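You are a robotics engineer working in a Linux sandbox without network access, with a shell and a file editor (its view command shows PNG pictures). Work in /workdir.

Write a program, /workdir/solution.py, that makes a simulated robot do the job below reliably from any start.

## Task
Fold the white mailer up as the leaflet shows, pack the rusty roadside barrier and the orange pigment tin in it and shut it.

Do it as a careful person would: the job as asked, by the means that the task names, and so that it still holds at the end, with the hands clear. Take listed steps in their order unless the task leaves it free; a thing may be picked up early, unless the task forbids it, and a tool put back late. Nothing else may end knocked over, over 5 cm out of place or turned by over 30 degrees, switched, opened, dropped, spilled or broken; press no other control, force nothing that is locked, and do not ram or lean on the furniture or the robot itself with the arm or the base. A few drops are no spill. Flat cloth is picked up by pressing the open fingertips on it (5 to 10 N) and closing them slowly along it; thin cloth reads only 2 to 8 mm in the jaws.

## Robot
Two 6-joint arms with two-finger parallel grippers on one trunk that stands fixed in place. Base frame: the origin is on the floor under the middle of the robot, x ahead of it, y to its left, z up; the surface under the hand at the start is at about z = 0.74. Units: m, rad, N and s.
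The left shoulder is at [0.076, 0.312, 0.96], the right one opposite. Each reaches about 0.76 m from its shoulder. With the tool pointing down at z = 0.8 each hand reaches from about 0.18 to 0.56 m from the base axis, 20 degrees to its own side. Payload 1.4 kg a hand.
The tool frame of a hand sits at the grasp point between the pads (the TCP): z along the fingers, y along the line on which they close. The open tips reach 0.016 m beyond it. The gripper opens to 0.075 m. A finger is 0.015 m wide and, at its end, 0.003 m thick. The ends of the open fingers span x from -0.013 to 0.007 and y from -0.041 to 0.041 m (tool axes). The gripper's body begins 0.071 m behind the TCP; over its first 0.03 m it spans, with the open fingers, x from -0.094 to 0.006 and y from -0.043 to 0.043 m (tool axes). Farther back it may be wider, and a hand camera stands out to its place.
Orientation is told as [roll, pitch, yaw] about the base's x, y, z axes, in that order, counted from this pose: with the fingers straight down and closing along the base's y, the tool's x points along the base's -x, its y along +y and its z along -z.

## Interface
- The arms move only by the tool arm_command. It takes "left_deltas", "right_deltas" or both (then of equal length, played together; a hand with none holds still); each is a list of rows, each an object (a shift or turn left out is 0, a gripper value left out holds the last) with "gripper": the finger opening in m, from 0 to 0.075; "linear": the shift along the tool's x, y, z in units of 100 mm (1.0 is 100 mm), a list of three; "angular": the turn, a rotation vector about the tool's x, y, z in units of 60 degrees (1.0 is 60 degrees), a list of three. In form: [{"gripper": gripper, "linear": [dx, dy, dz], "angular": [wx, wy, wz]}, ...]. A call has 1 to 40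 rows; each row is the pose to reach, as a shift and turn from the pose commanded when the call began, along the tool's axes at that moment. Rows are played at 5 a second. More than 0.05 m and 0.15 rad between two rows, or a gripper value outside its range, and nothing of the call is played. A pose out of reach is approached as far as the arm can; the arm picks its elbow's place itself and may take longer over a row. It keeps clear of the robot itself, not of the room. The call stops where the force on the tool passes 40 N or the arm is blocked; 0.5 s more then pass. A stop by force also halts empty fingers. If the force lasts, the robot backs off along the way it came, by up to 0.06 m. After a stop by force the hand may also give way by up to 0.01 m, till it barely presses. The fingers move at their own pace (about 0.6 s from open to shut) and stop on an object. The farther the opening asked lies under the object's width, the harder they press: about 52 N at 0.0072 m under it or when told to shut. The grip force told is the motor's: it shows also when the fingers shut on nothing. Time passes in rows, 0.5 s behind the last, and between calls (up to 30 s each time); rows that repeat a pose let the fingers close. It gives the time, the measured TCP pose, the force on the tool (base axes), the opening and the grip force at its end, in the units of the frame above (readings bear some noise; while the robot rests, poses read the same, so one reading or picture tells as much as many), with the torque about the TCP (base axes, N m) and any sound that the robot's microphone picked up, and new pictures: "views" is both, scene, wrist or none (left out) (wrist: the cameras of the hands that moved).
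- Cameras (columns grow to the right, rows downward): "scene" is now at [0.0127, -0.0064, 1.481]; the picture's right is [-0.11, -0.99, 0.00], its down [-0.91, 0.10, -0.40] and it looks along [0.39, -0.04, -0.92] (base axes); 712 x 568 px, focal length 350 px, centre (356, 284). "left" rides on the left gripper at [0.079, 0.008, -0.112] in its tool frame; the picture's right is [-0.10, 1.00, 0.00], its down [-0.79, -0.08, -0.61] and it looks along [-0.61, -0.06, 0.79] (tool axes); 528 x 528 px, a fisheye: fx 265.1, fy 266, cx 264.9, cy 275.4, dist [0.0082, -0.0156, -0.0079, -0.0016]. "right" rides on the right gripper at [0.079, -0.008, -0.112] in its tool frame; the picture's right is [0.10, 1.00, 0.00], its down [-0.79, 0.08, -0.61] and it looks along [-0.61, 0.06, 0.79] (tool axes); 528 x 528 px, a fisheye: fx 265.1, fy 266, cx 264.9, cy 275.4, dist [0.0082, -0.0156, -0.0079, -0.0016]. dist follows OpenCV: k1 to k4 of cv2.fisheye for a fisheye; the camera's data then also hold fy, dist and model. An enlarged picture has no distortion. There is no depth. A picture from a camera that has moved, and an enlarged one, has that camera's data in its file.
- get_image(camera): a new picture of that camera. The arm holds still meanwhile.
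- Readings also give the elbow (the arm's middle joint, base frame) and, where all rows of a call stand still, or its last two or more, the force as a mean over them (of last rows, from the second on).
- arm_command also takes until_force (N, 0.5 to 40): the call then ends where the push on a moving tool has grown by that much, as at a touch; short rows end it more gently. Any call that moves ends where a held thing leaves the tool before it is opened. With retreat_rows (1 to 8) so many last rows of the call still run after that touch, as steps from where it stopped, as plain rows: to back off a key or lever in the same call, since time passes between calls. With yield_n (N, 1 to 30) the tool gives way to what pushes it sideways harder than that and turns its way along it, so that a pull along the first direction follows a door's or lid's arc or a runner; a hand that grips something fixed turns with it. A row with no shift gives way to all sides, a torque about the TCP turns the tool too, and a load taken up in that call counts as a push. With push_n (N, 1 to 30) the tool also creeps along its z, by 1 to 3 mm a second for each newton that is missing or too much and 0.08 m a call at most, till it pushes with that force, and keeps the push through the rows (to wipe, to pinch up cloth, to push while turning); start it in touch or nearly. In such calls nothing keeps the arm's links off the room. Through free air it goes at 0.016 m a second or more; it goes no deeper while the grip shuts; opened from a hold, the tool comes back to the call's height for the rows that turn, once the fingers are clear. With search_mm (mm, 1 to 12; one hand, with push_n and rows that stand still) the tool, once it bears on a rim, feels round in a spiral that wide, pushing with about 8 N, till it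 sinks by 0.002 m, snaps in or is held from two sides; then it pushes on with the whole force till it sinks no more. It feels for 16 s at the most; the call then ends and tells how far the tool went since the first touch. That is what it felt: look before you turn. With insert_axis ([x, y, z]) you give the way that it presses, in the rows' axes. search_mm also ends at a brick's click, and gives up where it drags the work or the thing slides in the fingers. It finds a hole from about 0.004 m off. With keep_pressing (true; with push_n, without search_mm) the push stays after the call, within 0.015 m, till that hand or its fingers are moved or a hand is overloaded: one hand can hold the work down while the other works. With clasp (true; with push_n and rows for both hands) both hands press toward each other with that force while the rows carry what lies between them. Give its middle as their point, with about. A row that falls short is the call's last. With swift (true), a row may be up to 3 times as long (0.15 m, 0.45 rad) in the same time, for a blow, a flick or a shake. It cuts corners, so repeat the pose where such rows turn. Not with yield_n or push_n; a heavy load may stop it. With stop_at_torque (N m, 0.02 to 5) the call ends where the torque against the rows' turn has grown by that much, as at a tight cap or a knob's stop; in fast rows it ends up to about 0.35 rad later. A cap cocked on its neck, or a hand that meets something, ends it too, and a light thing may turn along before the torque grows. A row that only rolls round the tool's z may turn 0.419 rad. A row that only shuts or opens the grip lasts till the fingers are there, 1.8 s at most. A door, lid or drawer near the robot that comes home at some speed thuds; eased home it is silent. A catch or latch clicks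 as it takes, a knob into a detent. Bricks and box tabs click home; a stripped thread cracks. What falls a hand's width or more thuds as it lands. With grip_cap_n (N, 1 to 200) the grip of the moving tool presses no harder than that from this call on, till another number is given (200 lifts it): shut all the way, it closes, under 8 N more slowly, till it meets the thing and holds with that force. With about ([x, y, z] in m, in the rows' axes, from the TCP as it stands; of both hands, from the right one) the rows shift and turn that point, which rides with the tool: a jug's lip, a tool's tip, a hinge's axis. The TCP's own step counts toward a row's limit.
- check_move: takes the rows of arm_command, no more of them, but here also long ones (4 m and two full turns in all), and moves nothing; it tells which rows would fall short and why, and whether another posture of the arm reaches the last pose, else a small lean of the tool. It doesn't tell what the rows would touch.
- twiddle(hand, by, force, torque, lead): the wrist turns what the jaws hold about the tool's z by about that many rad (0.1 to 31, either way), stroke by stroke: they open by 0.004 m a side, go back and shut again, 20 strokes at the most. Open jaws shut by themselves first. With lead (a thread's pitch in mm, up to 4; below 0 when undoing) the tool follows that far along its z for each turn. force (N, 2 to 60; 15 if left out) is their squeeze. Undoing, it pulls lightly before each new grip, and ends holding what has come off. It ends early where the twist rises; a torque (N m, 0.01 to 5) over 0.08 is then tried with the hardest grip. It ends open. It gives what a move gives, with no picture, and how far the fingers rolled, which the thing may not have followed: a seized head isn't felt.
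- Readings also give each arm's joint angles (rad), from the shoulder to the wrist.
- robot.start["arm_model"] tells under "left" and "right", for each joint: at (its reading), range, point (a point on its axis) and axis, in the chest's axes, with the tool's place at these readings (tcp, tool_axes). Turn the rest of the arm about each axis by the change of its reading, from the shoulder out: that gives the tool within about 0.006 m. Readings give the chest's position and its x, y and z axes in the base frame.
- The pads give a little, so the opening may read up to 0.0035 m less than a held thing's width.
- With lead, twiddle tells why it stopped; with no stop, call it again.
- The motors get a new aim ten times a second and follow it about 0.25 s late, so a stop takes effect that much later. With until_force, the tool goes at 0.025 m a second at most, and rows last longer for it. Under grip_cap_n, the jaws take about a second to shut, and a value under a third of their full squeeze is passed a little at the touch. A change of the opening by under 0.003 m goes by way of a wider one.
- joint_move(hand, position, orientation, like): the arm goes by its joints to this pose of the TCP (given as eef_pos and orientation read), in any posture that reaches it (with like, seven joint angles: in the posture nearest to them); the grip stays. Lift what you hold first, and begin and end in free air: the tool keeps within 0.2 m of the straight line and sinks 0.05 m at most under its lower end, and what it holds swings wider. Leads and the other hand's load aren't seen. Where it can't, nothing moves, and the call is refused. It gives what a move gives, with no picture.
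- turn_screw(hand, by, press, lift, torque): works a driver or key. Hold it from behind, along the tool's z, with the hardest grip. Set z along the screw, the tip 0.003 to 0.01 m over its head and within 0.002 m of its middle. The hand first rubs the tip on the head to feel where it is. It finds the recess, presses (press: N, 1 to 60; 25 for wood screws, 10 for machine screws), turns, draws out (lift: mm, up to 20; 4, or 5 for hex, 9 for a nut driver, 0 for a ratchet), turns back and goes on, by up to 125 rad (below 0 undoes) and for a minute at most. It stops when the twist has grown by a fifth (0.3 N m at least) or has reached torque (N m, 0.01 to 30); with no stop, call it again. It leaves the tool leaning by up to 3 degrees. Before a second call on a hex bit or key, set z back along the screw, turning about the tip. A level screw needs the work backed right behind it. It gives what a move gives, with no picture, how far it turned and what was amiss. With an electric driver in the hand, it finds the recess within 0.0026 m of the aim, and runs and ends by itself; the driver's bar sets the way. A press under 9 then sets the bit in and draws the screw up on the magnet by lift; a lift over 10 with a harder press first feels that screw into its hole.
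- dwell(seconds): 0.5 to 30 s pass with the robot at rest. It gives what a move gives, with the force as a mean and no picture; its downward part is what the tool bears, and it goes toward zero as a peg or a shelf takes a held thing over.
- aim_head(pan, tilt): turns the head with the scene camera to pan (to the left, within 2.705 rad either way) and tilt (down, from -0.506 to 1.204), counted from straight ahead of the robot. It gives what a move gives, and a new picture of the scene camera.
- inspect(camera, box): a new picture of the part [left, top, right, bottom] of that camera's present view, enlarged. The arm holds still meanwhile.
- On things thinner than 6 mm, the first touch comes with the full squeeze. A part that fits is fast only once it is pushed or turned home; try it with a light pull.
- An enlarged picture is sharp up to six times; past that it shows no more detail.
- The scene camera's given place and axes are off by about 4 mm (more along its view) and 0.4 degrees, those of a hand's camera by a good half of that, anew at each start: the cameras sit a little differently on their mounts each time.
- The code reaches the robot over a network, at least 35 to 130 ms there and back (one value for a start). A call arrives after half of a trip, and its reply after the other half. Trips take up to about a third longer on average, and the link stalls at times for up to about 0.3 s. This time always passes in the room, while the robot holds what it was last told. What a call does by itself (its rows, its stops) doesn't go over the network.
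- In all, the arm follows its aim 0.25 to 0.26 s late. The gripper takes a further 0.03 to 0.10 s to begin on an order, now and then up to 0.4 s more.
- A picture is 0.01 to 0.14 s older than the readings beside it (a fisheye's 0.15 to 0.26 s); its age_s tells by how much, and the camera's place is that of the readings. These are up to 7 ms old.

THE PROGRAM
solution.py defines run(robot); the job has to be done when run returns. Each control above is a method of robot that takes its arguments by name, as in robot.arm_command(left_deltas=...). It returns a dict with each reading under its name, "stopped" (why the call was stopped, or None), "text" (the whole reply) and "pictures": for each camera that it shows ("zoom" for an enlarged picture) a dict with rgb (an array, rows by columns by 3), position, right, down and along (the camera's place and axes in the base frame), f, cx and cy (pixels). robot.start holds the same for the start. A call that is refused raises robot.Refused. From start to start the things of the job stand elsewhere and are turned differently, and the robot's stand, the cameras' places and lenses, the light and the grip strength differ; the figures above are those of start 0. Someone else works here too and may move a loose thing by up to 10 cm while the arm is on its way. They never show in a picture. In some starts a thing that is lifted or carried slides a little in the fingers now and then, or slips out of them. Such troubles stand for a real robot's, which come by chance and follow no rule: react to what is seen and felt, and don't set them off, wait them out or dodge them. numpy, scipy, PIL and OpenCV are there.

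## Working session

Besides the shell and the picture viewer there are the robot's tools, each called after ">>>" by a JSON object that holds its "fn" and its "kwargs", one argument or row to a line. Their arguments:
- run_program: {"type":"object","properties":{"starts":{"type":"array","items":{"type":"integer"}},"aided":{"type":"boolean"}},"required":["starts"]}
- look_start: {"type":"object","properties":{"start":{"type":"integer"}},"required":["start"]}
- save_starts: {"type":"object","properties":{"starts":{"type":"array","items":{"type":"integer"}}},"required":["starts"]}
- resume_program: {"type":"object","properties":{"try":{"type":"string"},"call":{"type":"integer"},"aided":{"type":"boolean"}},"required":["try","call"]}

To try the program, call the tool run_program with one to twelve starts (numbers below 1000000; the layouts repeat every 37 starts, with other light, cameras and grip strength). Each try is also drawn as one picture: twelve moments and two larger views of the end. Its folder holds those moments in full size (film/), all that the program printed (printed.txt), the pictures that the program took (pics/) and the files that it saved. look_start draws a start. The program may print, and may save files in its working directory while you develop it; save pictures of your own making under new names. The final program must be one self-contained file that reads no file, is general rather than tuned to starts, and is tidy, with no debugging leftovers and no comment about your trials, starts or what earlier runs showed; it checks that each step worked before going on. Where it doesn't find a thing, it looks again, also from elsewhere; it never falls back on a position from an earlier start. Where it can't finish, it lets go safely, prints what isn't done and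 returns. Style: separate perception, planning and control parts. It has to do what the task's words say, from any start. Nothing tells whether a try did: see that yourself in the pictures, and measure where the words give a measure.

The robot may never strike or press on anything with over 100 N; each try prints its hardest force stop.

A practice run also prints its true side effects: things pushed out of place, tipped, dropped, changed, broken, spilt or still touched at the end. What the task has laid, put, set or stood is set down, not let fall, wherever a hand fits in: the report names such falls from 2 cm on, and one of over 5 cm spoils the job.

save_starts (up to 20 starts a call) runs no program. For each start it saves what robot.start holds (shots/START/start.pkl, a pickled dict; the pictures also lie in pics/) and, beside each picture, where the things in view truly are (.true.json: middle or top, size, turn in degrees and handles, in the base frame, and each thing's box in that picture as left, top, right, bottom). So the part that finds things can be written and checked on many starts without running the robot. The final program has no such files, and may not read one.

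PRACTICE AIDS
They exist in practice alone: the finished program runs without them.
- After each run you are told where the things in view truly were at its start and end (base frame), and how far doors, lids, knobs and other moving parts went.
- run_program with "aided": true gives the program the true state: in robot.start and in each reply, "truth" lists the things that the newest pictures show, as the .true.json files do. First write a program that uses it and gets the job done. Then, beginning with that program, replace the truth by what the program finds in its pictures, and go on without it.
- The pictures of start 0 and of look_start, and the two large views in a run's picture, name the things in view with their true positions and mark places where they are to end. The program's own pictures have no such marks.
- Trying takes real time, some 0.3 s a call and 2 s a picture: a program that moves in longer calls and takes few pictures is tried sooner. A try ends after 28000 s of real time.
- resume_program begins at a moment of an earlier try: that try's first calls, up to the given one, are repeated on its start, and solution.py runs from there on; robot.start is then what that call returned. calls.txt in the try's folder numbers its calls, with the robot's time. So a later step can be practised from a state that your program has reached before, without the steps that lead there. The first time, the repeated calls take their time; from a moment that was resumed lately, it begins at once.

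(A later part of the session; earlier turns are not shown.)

```bash
cd /workdir; cat dev/job.py; cat dev/e27.py; cat dev/dry.py
```

```text
HANDLES = ("front", "left inner", "right inner", "left back ear", "right back ear")
GRIPPABLE = 27
WORKING_PLACE = (0.38, 0.08, -90)
CLOSING_PLACE = (0.37, 0.0, -90)


class Job(Skills):
    sliding = False

    def achieve(self, what, done, act, tries=4):
        """Acts till the pictures show it done; where the hands find no way, the mailer is laid otherwise."""
        for attempt in range(tries):
            if done():
                return
            try:
                act()
            except Astray:
                self.find_again()
            except Stuck as trouble:
                print("  !! STUCK", trouble)
                self.find_again()
                self.lay_otherwise(attempt)
        if not done():
            raise Stuck(what)

    def lay_otherwise(self, attempt):
        places = [pose for pose in self.planner.places(self.mailer, self.home()) if not self.lies_at(pose)]
        if self.handles() and len(places) > attempt and not self.sliding:
            self.slide_to(places[attempt])

    def home(self):
        """Where the mailer is best worked on: beside the leaflet while it is flat, then between the hands."""
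        m, x = self.mailer, max(WORKING_PLACE[0], self.room.near + 0.075)
        if all(map(m.latched, HANDS)):
            liked = max(CLOSING_PLACE[0], self.room.near + 0.065), *CLOSING_PLACE[1:]
        else:
            liked = (x, *WORKING_PLACE[1:]) if m["back"] > 33 else (x - 0.02, self.room.left - 0.27, -88)
        return next(iter(self.planner.places(m, np.array(liked), 1)), np.array(liked))

    def lies_at(self, pose):
        m = self.mailer
        return np.linalg.norm(m.origin[:2] - pose[:2]) < 0.012 and abs((m.yaw - pose[2] + 180) % 360 - 180) < 4

    def handles(self):
        m = self.mailer
        return ["front"] if m.locked() else [name for name in HANDLES if m[name] > GRIPPABLE and m[name.split()[0] + " wall" if "inner" in name else "floor"] < 10]

    def slide_to(self, goal):
        def slide():
            way = self.planner.slide_way(self.mailer, goal)
            if way is None:
                raise Stuck("the mailer has no free way to where the hands reach it")
            for count in (24, 17, 11, 6):
                plan = self.plan(*(slide_move(self.mailer, name, way[:count]) for name in self.handles()))
                if plan.cost < 40:
                    break
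            self.bend(plan, *self.handles())
        self.sliding = True
        try:
            self.achieve("the mailer can't be slid to where the hands reach it", lambda: self.lies_at(goal), slide, 6)
        finally:
            self.sliding = False

    def hold_for(self, *choices, **changes):
        """The best plan for the other hand's hold; a choice is that hold's move and the moves to be made under it."""
        for again in (False, True):
            cost, hold = min((self.plan_hold(*choice, mailer=self.mailer.folded(changes)) for choice in choices),
                             key=lambda pair: pair[0])
            if again or cost < 25 or self.lies_at(self.home()):
                return hold
            self.slide_to(self.home())

    def reach(self, *moves, good=15):
        """A plan for one of these moves; where the mailer lies badly for them, it is slid elsewhere first."""
        plan = self.plan(*moves)
        for _ in range(2):
            if plan.cost < good or not self.handles():
                break
            best = plan.cost - 5, None
            for pose in self.planner.places(self.mailer, self.home()):
                cost = self.plan(*moves, mailer=self.mailer.laid(*pose), rounds=3).cost
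                best = min(best, (cost, pose), key=lambda pair: pair[0])
                if cost < good / 3:
                    break
            if best[1] is None or best[0] >= 100:
                break
            self.slide_to(best[1])
            plan = self.plan(*moves)
        return plan

    def lift_edge(self, name):
        """Pinches a flat panel up till it rests high enough to be gripped."""
        self.achieve(f"the {name} doesn't come up", lambda: self.mailer[name] > GRIPPABLE,
                     lambda: self.pinch(self.reach(pinch_move(name)), name), 7)

    def lift_edges(self, names):
        """Those that the hands get at best come first."""
        while any(self.mailer[name] <= GRIPPABLE for name in names):
            self.lift_edge(min((name for name in names if self.mailer[name] <= GRIPPABLE),
                               key=lambda name: self.plan(pinch_move(name), rounds=3).cost))

    def fold_ear(self, ear, move):
        self.achieve(f"the {ear} doesn't stay in", lambda: self.mailer[ear] > 70,
                     lambda: self.bend(self.reach(move), ear, ear.split()[1]))

    def raise_back(self):
        """Lifts the back wall by an ear till it rests half way up."""
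        def lift():
            angle = 66 if self.mailer["back"] < 15 else 95
            plan = self.reach(*(back_wall_move(side, angle) for side in HANDS), good=25)
            self.bend(plan, "back", "left back ear", "right back ear")
        self.achieve("the back wall doesn't come up", lambda: self.mailer["back"] > 35, lift, 5)

    def stand_front(self):
        """Folds the front wall down over the floor, from where it springs back upright."""
        enough = iter((85, 84, 82, 78, 75))

        def flatten():
            hold = self.hold_for(*((side_pin_move, flatten_move(hand)) for hand in HANDS))
            self.pin(hold)
            plan = self.plan(flatten_move(other(hold.hand)))
            self.flatten(plan)
            self.let_go()
            self.look(plan.hand, unsure={"front": (55, 105), "left front ear": (-55, 5), "right front ear": (-55, 5)})
        self.achieve("the front wall doesn't stay up", lambda: self.mailer["front"] > next(enough), flatten)

    def lift_side(self, side):
        wall, inner = side + " wall", side + " inner"

        def lift():
            if self.mailer.latched(other(side)) and not self.holding:
                self.pin(self.hold_for((clamp_move, side_move(side), roll_move(side))))
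            elif not self.holding:
                self.pin(self.hold_for((pin_move, side_move(side))))
            self.bend(self.plan(side_move(side)), wall, inner)
        self.achieve(f"the {wall} doesn't come up", lambda: self.mailer[wall] > 22, lift)

    def roll_in(self, side):
        """The other hand holds the mailer down, and the back wall upright while no side does."""
        wall = side + " wall"

        def roll():
            if self.mailer[wall] < 15:
                self.lift_side(side)
                if not self.mailer.latched(other(side)):
                    self.let_go()
            if self.mailer.latched(other(side)) and not self.holding:
                self.pin(self.hold_for((clamp_move, roll_move(side))))
            elif not self.holding:
                self.prop(self.hold_for((prop_move, roll_move(side)), back=89))
            self.roll(self.plan(roll_move(side)), side)
        self.achieve(f"the {wall} doesn't lock", lambda: self.mailer.latched(side), roll, 4)
        self.let_go()

    def crease(self, name, move, enough):
        self.achieve(f"the {name} doesn't stay bent", lambda: self.mailer[name] > enough,
                     lambda: self.bend(self.reach(move), name))

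    def flatten_wing(self, side):
        """Pinches a wing against the lid, from where it springs back square."""
        wing = side + " wing"

        def flatten():
            if not self.holding:
                self.pin(self.hold_for((front_clamp_move, wing_flat_move(side))))
            self.close(self.plan(wing_flat_move(side)), {wing: (35, 115)})
        self.achieve(f"the {wing} doesn't stay square", lambda: self.mailer[wing] > 86, flatten, 3)
        self.let_go()

    def shut(self):
        """Tucks the flap in and presses the lid home; a lid that came down with its flap outside is led up again."""
        def tuck():
            if self.mailer.ajar < 70:
                self.bend(self.reach(reopen_move()), "lid", "flap")
            self.crease("flap", flap_move(110), 45)
            self.pin(self.hold_for(*((backstop_move, tuck_move(hand)) for hand in HANDS)))
            self.tuck(self.plan(tuck_move(other(self.holding[0]))))

        def press():
            self.close(self.plan(shut_move()), {"lid": (65, 98)})
            pressed.append(self.mailer.ajar < 22)
        pressed = []
        self.achieve("the lid isn't tucked in", lambda: self.mailer.ajar < 25, tuck)
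        self.achieve("the lid doesn't stay shut", lambda: any(pressed), press, 3)

    def clear_table(self):
        """Sets the goods aside where they would be in the way of the folding."""
        for name in (*GOODS, *GOODS):
            try:
                plans = (self.plan(aside_move(self.room, name, pose)) for pose in self.planner.spots(name, self.mailer, WORKING_PLACE))
                plan = next((plan for plan in plans if plan.cost < 15), None)
                if plan:
                    self.carry(plan, name)
            except Astray:
                self.find_again()

    def pack(self, name):
        def packed():
            return self.mailer.encloses(self.room.blocks[name].rim(), 5 if name == "barrier" else 0).all()
        self.achieve(f"the {name} isn't in the mailer", packed, lambda: self.carry(self.plan(pack_move(self.room, name)), name), 6)

    def fold_ends(self):
        self.lift_edges(HANDLES)
        for side in HANDS:
            self.fold_ear(side + " back ear", back_ear_move(side))
        self.raise_back()

    def fold_front(self):
        self.slide_to(self.home())
        self.stand_front()
        for side in HANDS:
            self.fold_ear(side + " front ear", front_ear_move(side))

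    def fold_side(self, side):
        self.lift_side(side)
        if not self.mailer.latched(other(side)):
            self.let_go()
        self.roll_in(side)

    def pack_goods(self):
        self.slide_to(self.home())
        for name in GOODS:
            self.pack(name)
        for name in GOODS:
            del self.room.blocks[name]

    def fold_wings(self):
        for side in HANDS:
            self.crease(side + " wing", wing_move(side, 100), 36)
        for side in HANDS:
            self.flatten_wing(side)
EACH=False; RECOVER=True
def goods(J):
    print('  ',{k:(b.centre.round(3).tolist(),round(np.degrees(b.yaw))) for k,b in J.room.blocks.items() if k in GOODS},[(np.round(TR[k]['centre'],3).tolist(),TR[k]['yaw'],TR[k].get('tilt')) for k in ('rusty roadside barrier','orange pigment tin') if k in TR])
STAGES=[('sur',sur),('cal',cal),('aside',lambda J:(J.clear_table(),goods(J))),('edges',lambda J:J.lift_edges(HANDLES)),('ends',Job.fold_ends),('front',Job.fold_front),
  ('right',lambda J:J.fold_side('right')),('left',lambda J:J.fold_side('left')),('pack',lambda J:(J.pack_goods(),goods(J))),('wings',Job.fold_wings),('shut',Job.shut),('end',lambda J:(J.clear_hands(),J.look()))]
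def run(robot):
    stages(robot,Job,STAGES)
"""dry.py start [from-stage]: whole job with perfect arms on a saved layout"""
import sys,os,time,json; S=int(sys.argv[1]); os.makedirs(f'/tmp/dry{S}',exist_ok=True); os.chdir(f'/tmp/dry{S}')
src=open('/workdir/solution.py').read().replace("_log=open('log.txt','w')","_log=sys.stdout").replace("import builtins, pickle","import sys, builtins, pickle")
exec(src); exec(open('/workdir/dev/why.py').read()); register()
st=pickle.load(open(f'/workdir/shots/{S}/start.pkl','rb')); T={x['name']:x for x in json.load(open(f'/workdir/shots/{S}/pics/000_scene.true.json'))['things']}
class R: start=st; Refused=Exception
SPY=Spy(R)
def play(s,h,rows,**o):
    a=s[h]; *a.aim,a.opening=rows[-1]; a.adrift=False
    a.width={40:68}.get(round(a.opening),max(a.opening,3)) if not getattr(s,'has',0) else max(s.has,a.opening)
    a.measured=a.target-a.offsets-a.kin.sag(a.target)+a.kin.FLEX*a.torque; a.pose=a.kin.forward(a.measured)[:2]; SPY.t+=0.2*len(rows)+0.6; SPY.n+=1
    s.clicks+=1; return True
Hands.play=play; tell=lambda *a:None; snap=tell; _print=print
def print(*a,**k):
    if not str(a[0]).startswith('  left at'): _print(*a,**k)
def look(s,*a,unsure=None,guesses=None):
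    if guesses: s.mailer=guesses[0][0]
Job.look=look; Job.find_goods=lambda s,n:None; Job.spot=lambda s,n,v,near,w:Block(near.centre,GOODS[n],near.yaw if near.yaw or n=='tin' else s.byaw); Eyes.wrist=lambda s,h:None
Job.find_again=lambda s:(_print('  !! again'),s.clear_hands())
carry=Job.carry
def carry2(s,plan,name):
    s.hands.has=GOODS[name][1]/MM; y=plan(s.mailer)['set'][-1].R[:,1]; s.byaw=np.arctan2(-y[0],y[1])
    try: carry(s,plan,name)
    finally: s.hands.has=0
Job.carry=carry2
so=Job.set_out
def so2(s,plan):
    m=s.mailer; _print(f"{plan.move.what[4:].replace('edge of the ','^').replace('left ','L').replace('right ','R')}:{plan.hand[0].upper()}{plan.cost:.0f}",end=' ')
    if plan.cost>float(os.environ.get('WHY',1e9)): _print(f'@{m.origin[:2]} {m.yaw:.0f}\n'+why(s.planner,plan.hand,plan(m),s.obstacle(plan.hand) if s.holding else None))
    so(s,plan)
Job.set_out=so2
sl=Job.slide_to
def sl2(s,goal):
    if not s.lies_at(goal): _print(f'>({goal[0]:.2f},{goal[1]:.2f},{goal[2]:.0f})',end=' ')
    sl(s,goal)
Job.slide_to=sl2
names=[n for n,_ in STAGES]
if len(sys.argv)>2:
    J=pickle.load(open(sys.argv[2]+'.pkl','rb')); first=names.index(sys.argv[2])+1; J.planner.random=np.random.default_rng(1)
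else:
    J=Job(SPY); first=2; v=View(st['pictures']['scene']); top=Overhead(v,(0.1,-0.6),(0.95,0.75),0.005); J.wood=wood_colour(top); room=J.room
    room.near,room.far,room.right,room.left=tb=find_table(top,J.wood); room.far=room.near+0.59
    t=T['white mailer']; J.mailer=Mailer([0,0,0],np.eye(3)).laid(*t['centre'][:2],t['yaw'])
    room.blocks["next table"]=Block((0.6,room.right-0.33,TABLE),(0.8,0.6,0.18))
    lf=find_leaflet(top,J.wood,tb,covered_by(J.mailer,v,top,0.02))
    room.blocks['leaflet']=lf or leaflet_at(room.near+0.36,room.right+0.45,0.0)
    for n,k in (('barrier','rusty roadside barrier'),('tin','orange pigment tin')): room.blocks[n]=good_at(n,*T[k]['centre'][:2],np.radians(T[k]['yaw'])*(n=='barrier')+1e-6*(n=='barrier'))
    for h in HANDS: J.park(h)
J.hands.robot=J.eyes.robot=None; J.hands.reply=None; goods=lambda J:0; t0=time.time()
_print(f'#{S} table',np.round([J.room.near,J.room.right,J.room.left],2),est_line(J.mailer))
for n,f in STAGES[first:]:
    _print(f' {n}:',end=' ')
    try: f(J)
    except Exception as e: _print('FAIL',repr(e) if isinstance(e,Stuck) else traceback.format_exc()[-700:],est_line(J.mailer)); break
    _print(f'[{time.time()-t0:.0f}s cpu, {SPY.t:.0f}s]'); pickle.dump(J,open(n+'.pkl','wb'))
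```

```bash
cd /workdir; cat dev/skills.py dev/work.py
```

```text
class Skills(Workplace):
    """The strokes as the hands play them."""

    def pinch(self, plan, name):
        hand, stroke, rest = plan.hand, self.approach(plan), self.mailer[name]
        self.hands.follow(hand, stroke["hover"])
        self.hands.settle(hand)
        self.hands.follow(hand, stroke["land"])
        stroke = plan(self.mailer, held=self.hands.squeeze(hand, 40, 12))
        tell(self, hand, "shut")
        self.hands.anchor(hand, stroke["tip"][0])
        for step in stroke["tip"]:
            step.opening = 40
        self.hands.follow(hand, stroke["tip"])
        tell(self, hand, "tipped")
        self.hands.follow(hand, stroke["leave"], grip_cap_n=200)
        self.mailer = stroke["leave"][-1].mailer
        self.look(hand, unsure={name: (rest - 3, self.mailer[name] + 30)})

    def take(self, plan):
        """Grips a panel and leads it; gives the stroke, or None where the fingers shut on nothing."""
        hand, stroke = plan.hand, self.approach(plan)
        self.hands.follow(hand, stroke["reach"] + stroke["lead"][:1])
        width = self.hands.squeeze(hand, 0)
        tell(self, hand, "gripped")
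        if not 1 < width < 4.5:
            raise Astray
        for steps in ([stroke["lead"][i:i + 3] for i in range(1, len(stroke["lead"]), 3)] if EACH else [stroke["lead"][1:]]):
            self.hands.follow(hand, steps)
            tell(self, hand, "led")
        return stroke

    def bend(self, plan, *names):
        """Leads a panel in a grip, lets go and looks at these creases."""
        before, stroke = self.mailer, self.take(plan)
        self.hands.follow(plan.hand, stroke["leave"])
        self.mailer = stroke["leave"][-1].mailer
        self.look(plan.hand, unsure={name: (min(before[name], self.mailer[name] - 25), self.mailer[name] + 15) for name in names})

    def plan_hold(self, hold_move, *moves, mailer=None):
        """Plans the other hand's hold so that it leaves room for these moves; gives the whole cost too."""
        tried, beside = [], None
        while len(tried) < 4 and all(cost > 12 for cost, _ in tried):
            state, steps, cost = mailer or self.mailer, [], 0.0
            for move in moves:
                plan = self.plan(move, mailer=state, beside=beside)
                steps, cost = steps + steps_of(plan(state)), cost + plan.cost
                state = steps[-1].mailer
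            hold = self.plan(hold_move(other(plan.hand), [step.mailer for step in steps[4:-3:3]]),
                             beside=self.planner.swept(plan.hand, steps))
            beside = self.planner.swept(hold.hand, hold(self.mailer)["stay"][:1])
            tried.append((cost + hold.cost, hold))
        return min(tried, key=lambda pair: pair[0])

    def pin(self, hold):
        stroke = self.approach(hold)
        self.hands.follow(hold.hand, stroke["hover"] + stroke["land"])
        tell(self, hold.hand, "pinned")
        self.holding = hold.hand, stroke["leave"]

    def prop(self, hold):
        stroke = self.take(hold)
        self.holding, self.mailer = (hold.hand, stroke["leave"]), stroke["lead"][-1].mailer

    def flatten(self, plan):
        hand, stroke = plan.hand, self.approach(plan)
        self.hands.follow(hand, stroke["reach"] + stroke["lead"][:1])
        self.hands.squeeze(hand, 0)
        self.hands.follow(hand, stroke["lead"][1:])
        tell(self, hand, "upright")
        for steps in ([[s] for s in stroke["press"]] if EACH else [stroke["press"]]):
            self.hands.follow(hand, steps)
            tell(self, hand, "pressed")
        for steps in stroke["ease"][:2], stroke["ease"][2:]:
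            self.hands.follow(hand, steps)
        self.hands.follow(hand, stroke["leave"])
        self.mailer = stroke["leave"][-1].mailer

    def seat(self, hand, stroke):
        """Works a roll's tabs into their slots; tells whether they clicked."""
        clicks = self.hands.clicks
        self.hands.insist(hand, stroke["home"] + stroke["seat"][:-1])
        tell(self, hand, "seated")
        for _ in range(5):
            if self.hands[hand].lag() > 0.025:
                break
            last = self.hands.clicks > clicks
            self.hands.insist(hand, stroke["seat"][-1:])
            self.hands.squeeze(hand, 5, 25)
            self.hands.squeeze(hand, 13, 25)
            tell(self, hand, "squeezed")
            if last:
                break
        return self.hands.clicks > clicks

    def roll(self, plan, side):
        """Rolls a side in and sees whether it stays."""
        hand, stroke = plan.hand, self.approach(plan)
        wall, top, inner = (f"{side} {part}" for part in ("wall", "top", "inner"))
        self.hands.follow(hand, stroke["reach"])
        for part in ([[s] for s in stroke["over"]] if EACH else [stroke["over"]]):
            self.hands.follow(hand, part, grip_cap_n=25)
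            tell(self, hand, "rolled")
        if self.hands[hand].lag() < 0.02 and self.seat(hand, stroke):
            self.hands.insist(hand, stroke["leave"], grip_cap_n=200)
            self.mailer = stroke["leave"][-1].mailer.folded({"back": 90, side + " front ear": 90, side + " back ear": 90})
            self.look(hand)
        else:
            self.mailer = stroke["leave"][-1].mailer
            self.withdraw(hand)
            self.mailer = self.mailer.folded({wall: 48, top: 20, inner: 72})
            self.look(hand, unsure={wall: (0, 92), inner: (35, 115), top: (0, 92)})

    def close(self, plan, unsure):
        """Plays a stroke on the lid and looks at these creases."""
        hand, stroke = plan.hand, self.approach(plan)
        self.hands.follow(hand, stroke["reach"])
        for steps in ([[s] for s in stroke["close"]] if EACH else [stroke["close"]]):
            self.hands.follow(hand, steps)
            tell(self, hand, "close")
        snap(self)
        self.hands.follow(hand, stroke["leave"])
        self.mailer = stroke["leave"][-1].mailer
        self.look(hand, unsure=unsure)

    def tuck(self, plan):
        hand, stroke = plan.hand, self.approach(plan)
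        self.hands.follow(hand, stroke["reach"])
        reached = self.hands.steer(hand, stroke["close"])
        self.hands[hand].trim = np.zeros(6)
        if reached == len(stroke["close"]):
            self.hands.follow(hand, stroke["leave"])
        else:
            self.hands.follow(hand, stroke["close"][reached::-1] + stroke["reach"][::-1])
        self.let_go()
        self.mailer = stroke["leave"][-1].mailer
        self.look(hand, guesses=self.possible_states())

    def pick(self, plan, name):
        """Takes one of the goods where the hand's camera shows it; gives how wide it is in the fingers."""
        hand, blocks = plan.hand, self.room.blocks
        self.set_out(plan)
        seen = self.spot(name, self.eyes.wrist(hand), blocks[name], 0.04)
        if seen is None or abs(np.sin(seen.yaw - blocks[name].yaw)) > 0.3:
            raise Astray
        blocks[name] = Block(seen.centre, GOODS[name], blocks[name].yaw + np.arctan(np.tan(seen.yaw - blocks[name].yaw)))
        stroke = plan(self.mailer)
        self.hands.follow(hand, stroke["hover"] + stroke["reach"][:1])
        self.hands.settle(hand)
        self.hands.follow(hand, stroke["reach"][1:])
        width = self.hands.squeeze(hand, 0, 25)
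        tell(self, hand, "picked")
        if not 12 < width < GOODS[name][1] / MM + 5:
            raise Astray
        return width

    def carry(self, plan, name):
        """Sets one of the goods down elsewhere, or back where the way there fails, and looks where it stands."""
        hand, arm, blocks, width = plan.hand, self.hands[plan.hand], self.room.blocks, self.pick(plan, name)
        stroke, (p, R) = plan(self.mailer, width=width), arm.kin.forward(arm.angles())[:2]
        good, arrived = blocks[name], False
        load = (good.rim() - p) @ R
        try:
            if self.hands.follow(hand, stroke["lift"]):
                self.go_to(hand, stroke["set"][0], load)
                if self.mailer.encloses(stroke["set"][-1].p):
                    self.look(hand)
                arrived = True
        finally:
            if not arrived and abs(arm.width - width) < 5:
                self.go_to(hand, stroke["lift"][-1], load)
                self.hands.follow(hand, stroke["back"])
        if not arrived:
            raise Astray
        stroke = plan(self.mailer, width=width)
        self.hands.follow(hand, stroke["set"][:2])
        self.hands.settle(hand)
        self.hands.follow(hand, stroke["set"][2:])
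        tell(self, hand, "set")
        p_set, R_set = arm.kin.forward(arm.angles())[:2]
        left = Block(p_set + R_set @ R.T @ (good.centre - p), GOODS[name])
        self.hands.squeeze(hand, stroke["leave"][0].opening)
        self.hands.follow(hand, stroke["leave"])
        seen = self.spot(name, self.eyes.wrist(hand), left, 0.03) or left
        print("  left at", left.centre, seen.centre, np.degrees(seen.yaw))
        blocks[name] = Block(seen.centre + arm.shift, GOODS[name], seen.yaw)
        if seen is left:
            raise Astray


HEAD_TURNS = (0.0, 1.15), (0.3, 1.1), (-0.3, 1.1), (0.0, 1.2)


class Stuck(Exception):
    """A step can't be done."""


class Astray(Exception):
    """Things aren't as a stroke took them to be."""


def other(hand):
    return HANDS[1 - HANDS.index(hand)]


class Workplace:
    """What the robot knows of the table, and its ways to look and to get about."""

    def __init__(self, robot):
        self.hands, self.room = Hands(robot), Room()
        self.eyes, self.planner = Eyes(robot, self.hands), Planner(self.room)
        self.mailer = self.wood = self.holding = None
        self.unsure = {}

    def obstacle(self, hand):
        """The other arm as it stands."""
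        arm = self.hands[other(hand)]
        return arm_balls(arm.kin, arm.angles(), arm.width), RADII

    def go(self, hand, q, opening, load=None):
        arm = self.hands[hand]
        way = self.planner.route(hand, arm.target, q, max(opening, arm.width), self.mailer, self.obstacle(hand), load)
        if way is None:
            raise Stuck(f"the {hand} hand finds no free way")
        if not self.hands.travel(hand, way, opening):
            raise Astray

    def go_to(self, hand, step, load=None):
        self.hands[hand].shift = np.zeros(3)
        self.go(hand, self.hands[hand].goal(step)[0], step.opening, load)

    def park(self, hand):
        kin = self.hands[hand].kin
        q = kin.inverse(np.array([0.17, 0.55 * kin.side, 1.0]), rot(UP, 0.9 * kin.side) @ DOWN)[0]
        if np.abs(q - self.hands[hand].target).max() > 0.2:
            self.go(hand, q, OPEN)

    def survey(self):
        """Finds the table, the blank, the leaflet and the goods with the arms out of the way."""
        for hand in HANDS:
            self.park(hand)
        for pan, tilt in HEAD_TURNS:
            view = self.eyes.scene(pan, tilt)
            top = Overhead(view, (0.1, -0.6), (0.95, 0.75), 0.005)
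            self.wood = wood_colour(top)
            found = [] if self.wood is None else find_mailer(view, self.wood, Mailer([0.4, 0.15, TABLE], np.eye(3)))
            if found:
                self.mailer = found[0]
                break
        else:
            raise Stuck("the flat mailer isn't to be seen")
        room = self.room
        table = room.near, room.far, room.right, room.left = find_table(top, self.wood)
        room.far = max(room.far, room.near + 0.55)
        leaflet = find_leaflet(top, self.wood, table, covered_by(self.mailer, view, top, 0.02))
        room.blocks["next table"] = Block((0.6, room.right - 0.33, TABLE), (0.8, 0.6, 0.18))
        room.blocks["leaflet"] = leaflet or leaflet_at(room.near + 0.33, room.right + 0.48, 0.0, 0.5)

    def spot(self, name, view, near, within):
        """One of the goods as a view shows it near this block, or None."""
        inside = self.mailer.encloses(near.centre)
        ground = TABLE + CARD * inside, self.mailer.encloses if inside else self.room.bears
        rough = find_good(name, view, near.centre[:2], within, 0.002, *ground)
        return rough and find_good(name, view, rough.centre[:2], 0.006, 0.001, *ground, rough.yaw + np.radians(np.arange(-3, 4)))

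    def find_goods(self, names):
        """Looks for these goods all over the table, with the hands out of the way."""
        room = self.room
        middle, within = np.array([room.near + 0.18, (room.right + room.left) / 2]), np.array([0.2, 0.46])
        for name in names:
            for pan, tilt in HEAD_TURNS:
                view, found = self.eyes.scene(pan, tilt), None
                if name in room.blocks:
                    found = self.spot(name, self.eyes.close_up(room.blocks[name].rim(), 50), room.blocks[name], 0.03)
                rough = None if found else find_good(name, view, middle, within, 0.002, TABLE, room.bears)
                found = found or (rough and self.spot(name, self.eyes.close_up(rough.rim(), 50), rough, 0.03))
                if found:
                    room.blocks[name] = found
                    break
            else:
                raise Stuck(f"the {name} isn't to be seen")

    def blank_in_scene(self):
        """The flat blank as the scene camera alone places it, or None if it isn't where it was."""
        view = self.eyes.close_up(rim_of(self.mailer), 25)
        view.spread = np.array([0.001, 0.001, 0.006, 0.002, 0.002, 0.001])
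        blank, agreed, expected = fit_mailer(self.mailer, [view], LOOSE, CUT_AT_START)
        return blank if agreed.sum() > 0.6 * expected.sum() else None

    def sight_blank(self, blank):
        """Looks at the flat blank with both hands from several sides, and learns their errors from its outline."""
        sights, mounts = [], {hand: np.zeros(3) for hand in HANDS}
        for hand in HANDS:
            measured = []
            for q in self.planner.lookouts(hand, self.mailer, 6):
                self.go(hand, q, OPEN)
                view, read = self.eyes.raw(hand)
                measured += [error for error in [self.eyes.learn_mount(hand, view, read)] if error is not None]
                mounts[hand] = np.median(measured or [np.zeros(3)], 0)
                sight = self.eyes.sight(hand, view, read, self.mailer)
                if sight is not None:
                    sights.append(sight)
                    self.mailer = self.eyes.calibrate(sights, blank, mounts)
            self.park(hand)
        return sights

    def calibrate(self):
        """Learns the errors of both arms and all cameras; the blank has to lie still meanwhile."""
        for _ in range(4):
            blank = self.blank_in_scene()
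            if blank is not None:
                self.mailer = blank
                sights, after = self.sight_blank(blank), self.blank_in_scene()
                if after is not None and np.abs(rim_of(after) - rim_of(blank)).max() < 0.005:
                    self.eyes.calibrate_head(self.mailer)
                    self.find_goods(GOODS)
                    return sights
            self.eyes.calibrate([], self.mailer, {hand: np.zeros(3) for hand in HANDS})
            self.survey()
        raise Stuck("the flat mailer doesn't lie still")

    def look(self, *hands, unsure=None, guesses=None):
        """Brings the mailer's state up to date, and the places of the hands that look.

        unsure gives the angles between which some creases may be; guesses are other states, each with such angles.
        """
        views = [self.eyes.wrist(hand) for hand in hands]
        hubs = [view.hub for view in views]
        views.append(self.eyes.close_up(rim_of(self.mailer)))
        self.unsure.update(unsure or {})
        tried = []
        for guess, spans in guesses or [(self.mailer, self.unsure)]:
            seen = [copy.copy(view) for view in views]
            mailer, agreed, expected = self.eyes.track(guess, seen, spans)
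            tried.append((agreed.sum() - 0.45 * expected.sum(), mailer, seen, guess, spans))
        score, mailer, views, self.mailer, self.unsure = max(tried, key=lambda attempt: attempt[0])
        if score < 0:
            raise Astray
        self.mailer, self.unsure = mailer, {}
        for hand, view, hub in zip(hands, views, hubs):
            self.hands[hand].shift = view.hub - hub

    def withdraw(self, hand):
        """Opens a hand a little and draws it back and up."""
        arm = self.hands[hand]
        p, R = arm.kin.forward(arm.angles())[:2]
        if self.room.gaps(arm_balls(arm.kin, arm.angles(), arm.width), self.mailer).min() < 3:
            way = [Step(p + shift, R, (0, 0, 0), min(arm.width + 14, OPEN), None)
                   for shift in (0 * UP, -0.03 * R[:, 2], -0.05 * R[:, 2] + 0.05 * UP)]
            arm.shift = np.zeros(3)
            self.hands.follow(hand, [step for step in way if arm.kin.inverse(step.p, R)[1] > 0] or way[:1])

    def let_go(self):
        """Ends the hold that one hand has on the mailer."""
        if self.holding:
            self.hands.follow(*self.holding)
        self.holding = None

    def clear_hands(self):
        working = other(self.holding[0]) if self.holding else HANDS[0]
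        self.withdraw(working)
        self.let_go()
        self.withdraw(other(working))
        for hand in sorted(HANDS, key=lambda hand: -self.hands[hand].place()[2]):
            self.park(hand)

    def possible_states(self):
        """What the mailer may be like once no hand holds it: states, each with the angles between which creases may be."""
        m = self.mailer
        if m.locked() and m["lid"] > 25:
            return [(m.lid_at(8, 90), {"lid": (65, 98)}), (m.lid_at(45, 58), {"lid": (5, 75), "flap": (40, 85)})]
        loose = {name: (sprung_back(m[name]) - 12, m[name] + 20) for name in list(INDEX)[1:] if m[name] > 10}
        return [(m, {name: span for name in INDEX if (span := self.unsure.get(name, loose.get(name)))})]

    def find_again(self):
        """Takes the hands away and looks for the mailer all over the table."""
        self.clear_hands()
        for pan, tilt in HEAD_TURNS:
            view, best = self.eyes.scene(pan, tilt), (0.55, None)
            for state, unsure in self.possible_states():
                for guess in find_mailer(view, self.wood, state, 3):
                    mailer, agreed, expected = self.eyes.track(guess, [self.eyes.close_up(rim_of(guess))], unsure, LOOSE)
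                    best = max(best, (agreed.sum() / max(expected.sum(), 50), mailer), key=lambda pair: pair[0])
                    if best[0] > 0.75:
                        break
            if best[1] is not None:
                self.mailer, self.unsure = best[1], {}
                return self.find_goods([name for name in GOODS if name in self.room.blocks])
        raise Stuck("the mailer isn't to be seen")

    def plan(self, *moves, mailer=None, beside=None, rounds=5):
        """The best plan for any of these moves; from a cost of 100 on it can't be done."""
        mailer, best = mailer or self.mailer, None
        for move in moves:
            for hand in move.hands:
                if (self.holding and self.holding[0] == hand) or (best and best.cost < 2):
                    continue
                others = beside or (self.obstacle(hand) if self.holding else None)
                cost, values = self.planner.choose(hand, lambda **v: move.build(mailer, **v), move.ranges, others, rounds)
                if best is None or cost < best.cost:
                    best = Plan(move, hand, cost, values)
        return best

    def set_out(self, plan):
        """Goes to where a stroke begins."""
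        if plan.cost >= 100:
            raise Stuck(f"no hand can get at {plan.move.what}")
        if not self.holding:
            self.park(other(plan.hand))
        self.go_to(plan.hand, steps_of(plan(self.mailer))[0])

    def approach(self, plan):
        """Goes to where a stroke begins and gives it as it fits what the hand sees from there."""
        self.set_out(plan)
        planned = self.mailer
        self.look(plan.hand)
        if np.linalg.norm(self.mailer.at(0, -100) - planned.at(0, -100)) > 0.02:
            raise Astray
        return plan(self.mailer)
```

```bash
cd /workdir; cat dev/plan.py dev/why.py
```

```text
def hand_balls():
    """Balls that fill the hand, in tool axes: x, y, z, radius, and the finger (-1 or 1) that each rides on."""
    balls = []
    for depth, count in ((1.5, 2), (8, 3), (16, 3), (25, 4), (36, 4), (48, 4), (62, 5), (76, 5)):
        radius = 1.5 + depth / 8
        far = np.interp(depth, (0, 56, 71), (-5, -55, -95))
        balls += [(x, s * radius, 16 - depth, radius, s) for s in (-1, 1)
                  for x in np.linspace(7 - radius, far + 1.4 * radius, count)]
    balls += [(x, y, -86, 17, 0) for x in (-81, -57, -33, -9) for y in (-31, 0, 31)]
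    balls += [(-44, 0, z, 33, 0) for z in (-115, -140)]
    balls += [(x, 0, -95 - 0.4 * x, 10, 0) for x in (15, 32, 49, 66)] + [(85, 0, -125, 21, 0)]
    return np.array(balls) * [MM, MM, MM, MM, 1]


HAND = hand_balls()
LINKS = np.array([(4, 0, 0, 36), (4, -30, 0, 38), (4, -9, 63, 40), (3, 0, 0, 48), (3, -55, 15, 45), (3, -115, 38, 48),
                  (3, -197, 34, 58), (2, 0, 0, 56), (2, -90, 0, 44)]) * [1, MM, MM, MM]
RADII = np.r_[HAND[:, 3], LINKS[:, 3]]
FINGERS = np.r_[HAND[:, 4] != 0, np.zeros(len(LINKS), bool)]
TIPS = FINGERS * np.where(np.r_[HAND[:, 2], LINKS[:, 3]] > 0.005, 1.0, 0.004)
PALM = np.r_[(HAND[:, 2] > -0.11) & (HAND[:, 4] == 0), np.zeros(len(LINKS))] * 0.016
SLACK = np.where(FINGERS, 0.006, 0.016)


def arm_balls(kin, q, opening):
    p, R, points, axes = kin.forward(q)
    local = HAND[:, :3] + HAND[:, 4:] * [0, opening * MM / 2, 0]
    end = LINKS[:, 0].astype(int)
    along = unit(points[..., end, :] - points[..., end - 1, :])
    links = points[..., end, :] + along * LINKS[:, 1:2] + np.cross(along, axes[..., 1:2, :]) * LINKS[:, 2:3]
    return np.concatenate([p[..., None, :] + local @ np.swapaxes(R, -1, -2), links], -2)


def panel_fields():
    """For each panel the distance to its outline on a millimetre grid round its middle."""
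    grid = np.stack(np.meshgrid(np.arange(-160, 161), np.arange(-160, 161), indexing="ij"), -1) * MM
    middles = np.array([np.r_[(p.outline.min(0) + p.outline.max(0)) / 2, 0] for p in PANELS])
    fields = [cv2.distanceTransform((~p.holds(grid + m[:2])).astype(np.uint8), cv2.DIST_L2, 5) * MM
              for p, m in zip(PANELS, middles)]
    return middles, np.array(fields)


MIDDLES, FIELDS = panel_fields()


def card_gaps(mailer, points):
    """The distance of each point from each panel."""
    R, t = (np.array(v) for v in zip(*mailer.frames))
    local = (points @ R - (np.einsum("pi,pij->pj", t, R) + MIDDLES)[:, None]).astype(np.float32)
    i = np.clip(local[..., :2] * 1000 + 160.5, 0, 320).astype(np.int32)
    aside = FIELDS[np.arange(len(PANELS))[:, None], i[..., 0], i[..., 1]]
    return np.hypot(aside, np.maximum(np.abs(local[..., 2]) - CARD / 2, 0))


class Block:
    """A box, turned by the yaw and leaning along its length."""

    def __init__(self, centre, size, yaw=0.0, lean=0.0):
        self.centre, self.half, self.yaw = np.array(centre, float), np.array(size, float) / 2, yaw
        self.R = rot(UP, yaw) @ rot((0, 1, 0), lean)

    def rim(self):
        """Points along its edges."""
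        return self.centre + vector(*np.meshgrid(np.linspace(-1, 1, 7), (-1, 1), (-1, 1))).reshape(-1, 3) * self.half @ self.R.T

    def gaps(self, points):
        beyond = np.abs((points - self.centre) @ self.R) - self.half
        return np.linalg.norm(np.maximum(beyond, 0), axis=-1) + np.minimum(beyond.max(-1), 0)


TRUNK = [Block((0.045, 0, 0.66), (0.23, 0.82, 0.46)), Block((0, 0, 1.2), (0.14, 0.14, 0.7)),
         Block((0.06, 0.3, 0.93), (0.13, 0.13, 0.16)), Block((0.06, -0.3, 0.93), (0.13, 0.13, 0.16))]


class Step:
    """A point of the tool (tip: mm, tool axes) at a place, the mailer's state, and the push and the moment given there."""

    def __init__(self, place, R, tip, opening, mailer, touch=(), push=(0, 0, 0), speed=0.05, moment=(0, 0, 0)):
        self.R, self.tip, self.opening, self.mailer = R, np.asarray(tip, float) * MM, opening, mailer
        self.p = place - turned(R, self.tip)
        self.touch, self.push, self.speed = touch, np.asarray(push, float), speed
        self.moment = np.asarray(moment, float)


def turned_about(points, poses):
    """Where the points of a thing are when it is laid on the table at each (x, y, yaw)."""
    x, y, yaw = np.moveaxis(poses[..., None, :], -1, 0)
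    c, s = cosd(yaw), sind(yaw)
    return vector(x + c * points[:, 0] - s * points[:, 1], y + s * points[:, 0] + c * points[:, 1], TABLE + points[:, 2])


class Room:
    """What the hands must keep clear of."""

    def __init__(self):
        self.blocks = {}
        self.near, self.far, self.right, self.left = 0.0, 1.0, -1.0, 1.0

    def on_table(self, points):
        """How far within the table's edges these points lie."""
        x, y = points[..., 0], points[..., 1]
        return np.minimum(np.minimum(x - self.near, self.far - x), np.minimum(y - self.right, self.left - y))

    def bears(self, points):
        return self.on_table(points) > 0

    def mailer_gaps(self, mailer, poses):
        """How far the mailer, laid at each (x, y, yaw), keeps from other things and from falling off the table."""
        rim = (rim_of(mailer) - mailer.origin) @ mailer.R
        points = turned_about(np.vstack([rim, [0, 0.02, 0]]), poses)
        gap = self.on_table(points[..., -1, :]) - 0.045
        for block in self.blocks.values():
            gap = np.minimum(gap, block.gaps(points).min(-1))
        return gap

    def load_gaps(self, points, mailer):
        """How far the points of a carried thing keep from everything, in units of its slack."""
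        gap = np.minimum(points[..., 2] - TABLE, card_gaps(mailer, points.reshape(-1, 3)).min(0).reshape(points.shape[:-1]) - 0.006)
        return np.min([gap] + [block.gaps(points) for block in (*self.blocks.values(), *TRUNK)], 0) / 0.008

    def gaps(self, balls, mailer, touch=(), others=None):
        """How far each ball keeps from everything, in units of its slack."""
        gap = balls[..., 2] - TABLE + np.where(FINGERS & ("table" in touch), 1.0, 0.0)
        if "footing" in touch:
            gap = np.minimum(gap, np.where(TIPS > 0.5, self.on_table(balls) - 0.003, 1.0))
        for name, block in self.blocks.items():
            gap = np.minimum(gap, block.gaps(balls) + np.where(FINGERS & (name in touch), 1.0, 0.0))
        for block in TRUNK:
            gap[..., :-3] = np.minimum(gap[..., :-3], block.gaps(balls[..., :-3, :]))
        if mailer is not None:
            card = card_gaps(mailer, balls.reshape(-1, 3)).reshape((-1,) + balls.shape[:-1])
            card[[INDEX[name] for name in touch if name in INDEX]] += FINGERS
            card[[INDEX[name[:-5]] for name in touch if name.endswith(" face")]] += TIPS
            card[[INDEX[name[:-1]] for name in touch if name.endswith("!")]] += PALM
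            gap = np.minimum(gap, card.min(0))
        if others is not None:
            centres, radii, flat = (v.astype(np.float32) for v in (*others, balls.reshape(-1, 3)))
            apart = np.sum(flat ** 2, 1)[:, None] + np.sum(centres ** 2, 1) - 2 * flat @ centres.T
            gap = np.minimum(gap, (np.sqrt(np.maximum(apart, 0)) - radii - 0.008).min(1).reshape(gap.shape))
        return (gap - RADII) / SLACK


def steps_of(stroke):
    return [step for part in stroke.values() for step in part]


class Planner:
    def __init__(self, room):
        self.room = room
        self.kin = {hand: Kinematics(hand) for hand in HANDS}
        self.random = np.random.default_rng(0)

    def swept(self, hand, steps):
        """The balls of an arm all along its steps, as an obstacle for the other arm."""
        kin = self.kin[hand]
        keep = ~FINGERS | (np.arange(len(RADII)) % 3 == 0)
        balls = [arm_balls(kin, kin.inverse(s.p, s.R)[0], s.opening)[keep] for s in steps]
        balls, radii = np.concatenate(balls), np.tile(RADII[keep], len(steps))
        distinct = np.unique(np.round(np.c_[balls, radii] / 0.014), axis=0, return_index=True)[1]
        return balls[distinct], radii[distinct]

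    def judge(self, hand, steps, cost, others, shortlist):
        """Adds what the joint limits and the gaps cost; only the most hopeful few are checked for gaps."""
        kin, count = self.kin[hand], len(cost)
        p = np.stack([np.broadcast_to(s.p, (count, 3)) for s in steps])
        R = np.stack([np.broadcast_to(s.R, (count, 3, 3)) for s in steps])
        q, margin = kin.inverse(p, R)
        near = np.linalg.norm(np.diff(p, axis=0), axis=2) < 0.1
        leap = (near * np.abs(np.diff(q, axis=0)).max(2) > 1.5).any(0)
        margin = np.where(leap, -1.0, margin.min(0))
        cost = cost + 10 * np.maximum(1 - margin / 0.2, 0) ** 2 + 100 * (margin < 0.01)
        order = np.argsort(cost)[:shortlist]
        gap = np.min([self.room.gaps(arm_balls(kin, q[i, order], s.opening), s.mailer, s.touch,
                                     None if i and np.array_equal(q[i], q[i - 1]) else others)
                      for i, s in enumerate(steps)], 0)
        crowding = np.maximum(1 - gap, 0) ** 2
        return order, cost[order] + 10 * crowding.max(1) + 10 * crowding.mean(1) + 100 * (gap.min(1) < 0)

    def choose(self, hand, build, ranges, others=None, rounds=5):
        """The best values for build(**values); a range is (low, high) or (low, high, liked, how far off costs 1).

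        Gives the cost and the values. From a cost of 100 on, the stroke can't be done.
        """
        low, high, liked, leeway = np.array([(*r, 0, np.inf)[:4] for r in ranges.values()], float).T
        values = self.random.uniform(low, high, (600, len(low)))
        for i in range(rounds):
            cost = np.sum(((values - liked) / leeway) ** 2, 1)
            steps = steps_of(build(**dict(zip(ranges, values.T))))
            order, cost = self.judge(hand, steps, cost, others, 40 if i else 150)
            best = values[order[np.argsort(cost)[:5]]]
            mutants = best[self.random.integers(0, 5, 35)] + self.random.normal(size=(35, len(low))) * (
                high - low) * 0.15 * 0.6 ** i
            values = np.vstack([best, np.clip(mutants, low, high)])
        return cost.min(), dict(zip(ranges, best[0]))

    def route(self, hand, start, goal, opening, mailer, others, load=None):
        """Joint angles to pass through on a free way from start to goal, or None; load are points in the tool's axes."""
        kin = self.kin[hand]

        def gaps(q):
            gap = self.room.gaps(arm_balls(kin, q, opening), mailer, (), others).min(-1)
            if load is None:
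                return gap
            p, R = kin.forward(q)[:2]
            return np.minimum(gap, self.room.load_gaps(p[..., None, :] + load @ np.swapaxes(R, -1, -2), mailer).min(-1))

        def free(way, wary):
            for a, b in zip(way[:-1], way[1:]):
                q = np.linspace(a, b, int(np.abs(b - a).max() / 0.035) + 2)
                need = np.minimum(*(g - 0.2 + np.abs(q - end).max(1) * 10 * wary ** 2 for g, end in ends))
                if (gaps(q) < np.minimum(need, 0.8 * wary)).any():
                    return False
            return True
        ends = [(gaps(q), q) for q in (start, goal)]
        for wary in (1.0, 0.4):
            if free([start, goal], wary):
                return [goal]
            for count, scatter in ((1, 0.2), (2, 0.2), (1, 0.5), (2, 0.4), (2, 0.7)):
                share = self.random.uniform(0, 1, (300, 1, 1)) if count == 1 else np.array([[[0.05], [0.95]]])
                vias = start + share * (goal - start) + self.random.normal(size=(300, count, 6)) * scatter
                vias = np.clip(vias, kin.LOW + 0.1, kin.HIGH - 0.1)
                vias = vias[(gaps(vias) > 1.5).all(1) & (vias[..., 2] > 0.6).all(1)]
                ways = [np.vstack([start, via, goal]) for via in vias]
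                ways.sort(key=lambda way: np.linalg.norm(np.diff(way, axis=0) * [2, 2, 2, 1, 1, 0.5], axis=1).sum())
                for way in ways[:50]:
                    if free(way, wary):
                        return list(way[1:])
        return None

    def slide_way(self, mailer, goal):
        """Poses (x, y, yaw) by which the mailer gets to the goal clear of all else, or None."""
        start = np.r_[mailer.origin[:2], mailer.yaw]
        turn = (goal[2] - start[2] + 180) % 360 - 180
        ends = vector(*goal[:2], start[2] + turn - np.sign(turn) * 360 * (np.arange(400) % 4 == 3))
        shares = np.linspace(0, 1, 25)[1:, None, None]
        bulges = self.random.normal(size=(2, 400, 3)) * [0.07, 0.12, 20] * np.linspace(0, 1, 400)[:, None]
        ways = start + shares * (ends - start) + np.sin(np.pi * shares) * (bulges[0] + (2 * shares - 1) * bulges[1])
        gap = self.room.mailer_gaps(mailer, ways)
        cost = np.linalg.norm(np.diff(ways, axis=0) * [1, 1, 0.003], axis=2).sum(0)
        cost += 0.3 * np.mean(np.maximum(1 - gap / 0.03, 0) ** 2, 0)
        cost += np.mean(np.maximum(np.abs(ways[..., 0] - 0.38) - 0.06, 0), 0) * 5
        cost += 100 * (gap.min(0) < min(0.004, self.room.mailer_gaps(mailer, start) - 0.002))
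        return ways[:, cost.argmin()] if cost.min() < 100 else None

    def places(self, mailer, liked, count=16):
        """Poses (x, y, yaw) at which the mailer lies clear of all else, from the nearest to the liked one on."""
        astray = np.random.default_rng(0).normal(size=(800, 3)) * np.linspace(0, 2.5, 800)[:, None]
        astray = astray[np.argsort(np.linalg.norm(astray, axis=1))]
        poses = liked + astray * [0.025, 0.05, 14]
        chosen = []
        for i in np.flatnonzero(self.room.mailer_gaps(mailer, poses) > 0.015):
            if all(np.linalg.norm(astray[i] - astray[k]) > 0.9 for k in chosen):
                chosen.append(i)
        return poses[chosen[:count]]

    def spots(self, name, mailer, home):
        """Poses (x, y, yaw) at which one of the goods is much less in the way of the work than now, the best first."""
        room, good = self.room, self.room.blocks[name]
        now = np.r_[good.centre[:2], np.degrees(good.yaw)]
        poses = np.vstack([now, self.random.uniform((max(room.near, 0.24), room.right, -50), (0.56, room.right + 0.2, 50), (3000, 3))])
        points = turned_about(((good.rim() - good.centre) @ good.R)[::2] + good.half[2] * UP, poses)
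        leeway = 0.05 * np.minimum(np.abs(points[..., 0] - home[0]) / 0.14, 1) ** 2
        cost = np.maximum(points[..., 1] - home[1] + 0.35 - leeway, 0).max(1) + 0.04 * np.linalg.norm(poses[:, :2] - now[:2], axis=1)
        gap = np.minimum(room.on_table(points) + 0.025, card_gaps(mailer, points.reshape(-1, 3)).min(0).reshape(len(poses), -1))
        for block in [block for key, block in room.blocks.items() if key not in (name, "next table")]:
            gap = np.minimum(gap, block.gaps(points))
        better = np.flatnonzero((gap.min(1) > 0.037) & (cost < cost[0] - 0.02))
        return poses[better[np.argsort(cost[better])][:60:12]]

    def lookouts(self, hand, mailer, count):
        """Postures, as unlike as may be, from which the hand's camera sees the mailer well."""
        kin, n = self.kin[hand], 6000
        p = mailer.origin + self.random.uniform((-0.2, -0.25, 0.09), (0.1, 0.25, 0.17), (n, 3))
        R = leaning(mailer, *self.random.uniform((-45, -45, -180), (45, 45, 180), (n, 3)).T)
        q, margin = kin.inverse(p, R)
        camera, sight = p + R @ [0.08, 0, -0.11], R @ [-0.45, 0, 0.89]
        aside = np.linalg.norm(camera + sight * (TABLE - camera[:, 2:]) / sight[:, 2:] - mailer.at(0, 40), axis=1)
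        q = q[np.argsort(aside + (margin < 0.15) + (sight[:, 2] > -0.5))[:min(300, np.sum(margin > 0.15) // 4)]]
        q = q[self.room.gaps(arm_balls(kin, q, OPEN), mailer).min(1) > 2.5]
        chosen = [q[0]]
        while len(chosen) < count:
            apart = np.linalg.norm((q[:, None] - chosen) * [2, 2, 2, 1.5, 1.5, 0.7], axis=2)
            chosen.append(q[apart.min(1).argmax()])
        return chosen[:1] + sorted(chosen[1:], key=lambda posture: posture[5])
def why(pl,hand,stroke,others=None):
    """per step: tightest joint, tightest gap"""
    kin=pl.kin[hand]; out=[]
    for part,steps in stroke.items():
        row=[]
        for s in steps:
            q,mg=kin.inverse(s.p,s.R); d=np.minimum(q-kin.LOW,kin.HIGH-q); j=d.argmin()
            b=arm_balls(kin,q,s.opening); g=pl.room.gaps(b,s.mailer,s.touch,others); i=g.argmin()
            t=''
            if mg<0.15: t+=f"J{j+1}={np.degrees(q[j]):.0f}" if d[j]<=mg+1e-9 else f"far{mg:.2f}"
            if g[i]<0.7:
                who='finger' if FINGERS[i] else 'link' if i>=len(HAND) else 'cam' if HAND[i,0]>0.01 else 'body'
                cg=card_gaps(s.mailer,b[i:i+1])[:,0]; cg[[INDEX[n] for n in s.touch if n in INDEX]]+=FINGERS[i]; cg[[INDEX[n[:-5]] for n in s.touch if n.endswith(' face')]]+=TIPS[i]
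                c={PANELS[cg.argmin()].name:cg.min(),'table':b[i,2]-TABLE+(FINGERS[i] and 'table' in s.touch),'trunk':min(k.gaps(b[i]) for k in TRUNK),**{k:v.gaps(b[i]) for k,v in pl.room.blocks.items()}}
                k=min(c,key=c.get); k=k if (c[k]-RADII[i])/SLACK[i]<g[i]+0.05 else 'arm'
                t+=f" {who}/{k}:{g[i]:.1f}"
            row.append(t or '.')
        out.append(part+': '+', '.join(row))
    return '\n'.join(out)
```

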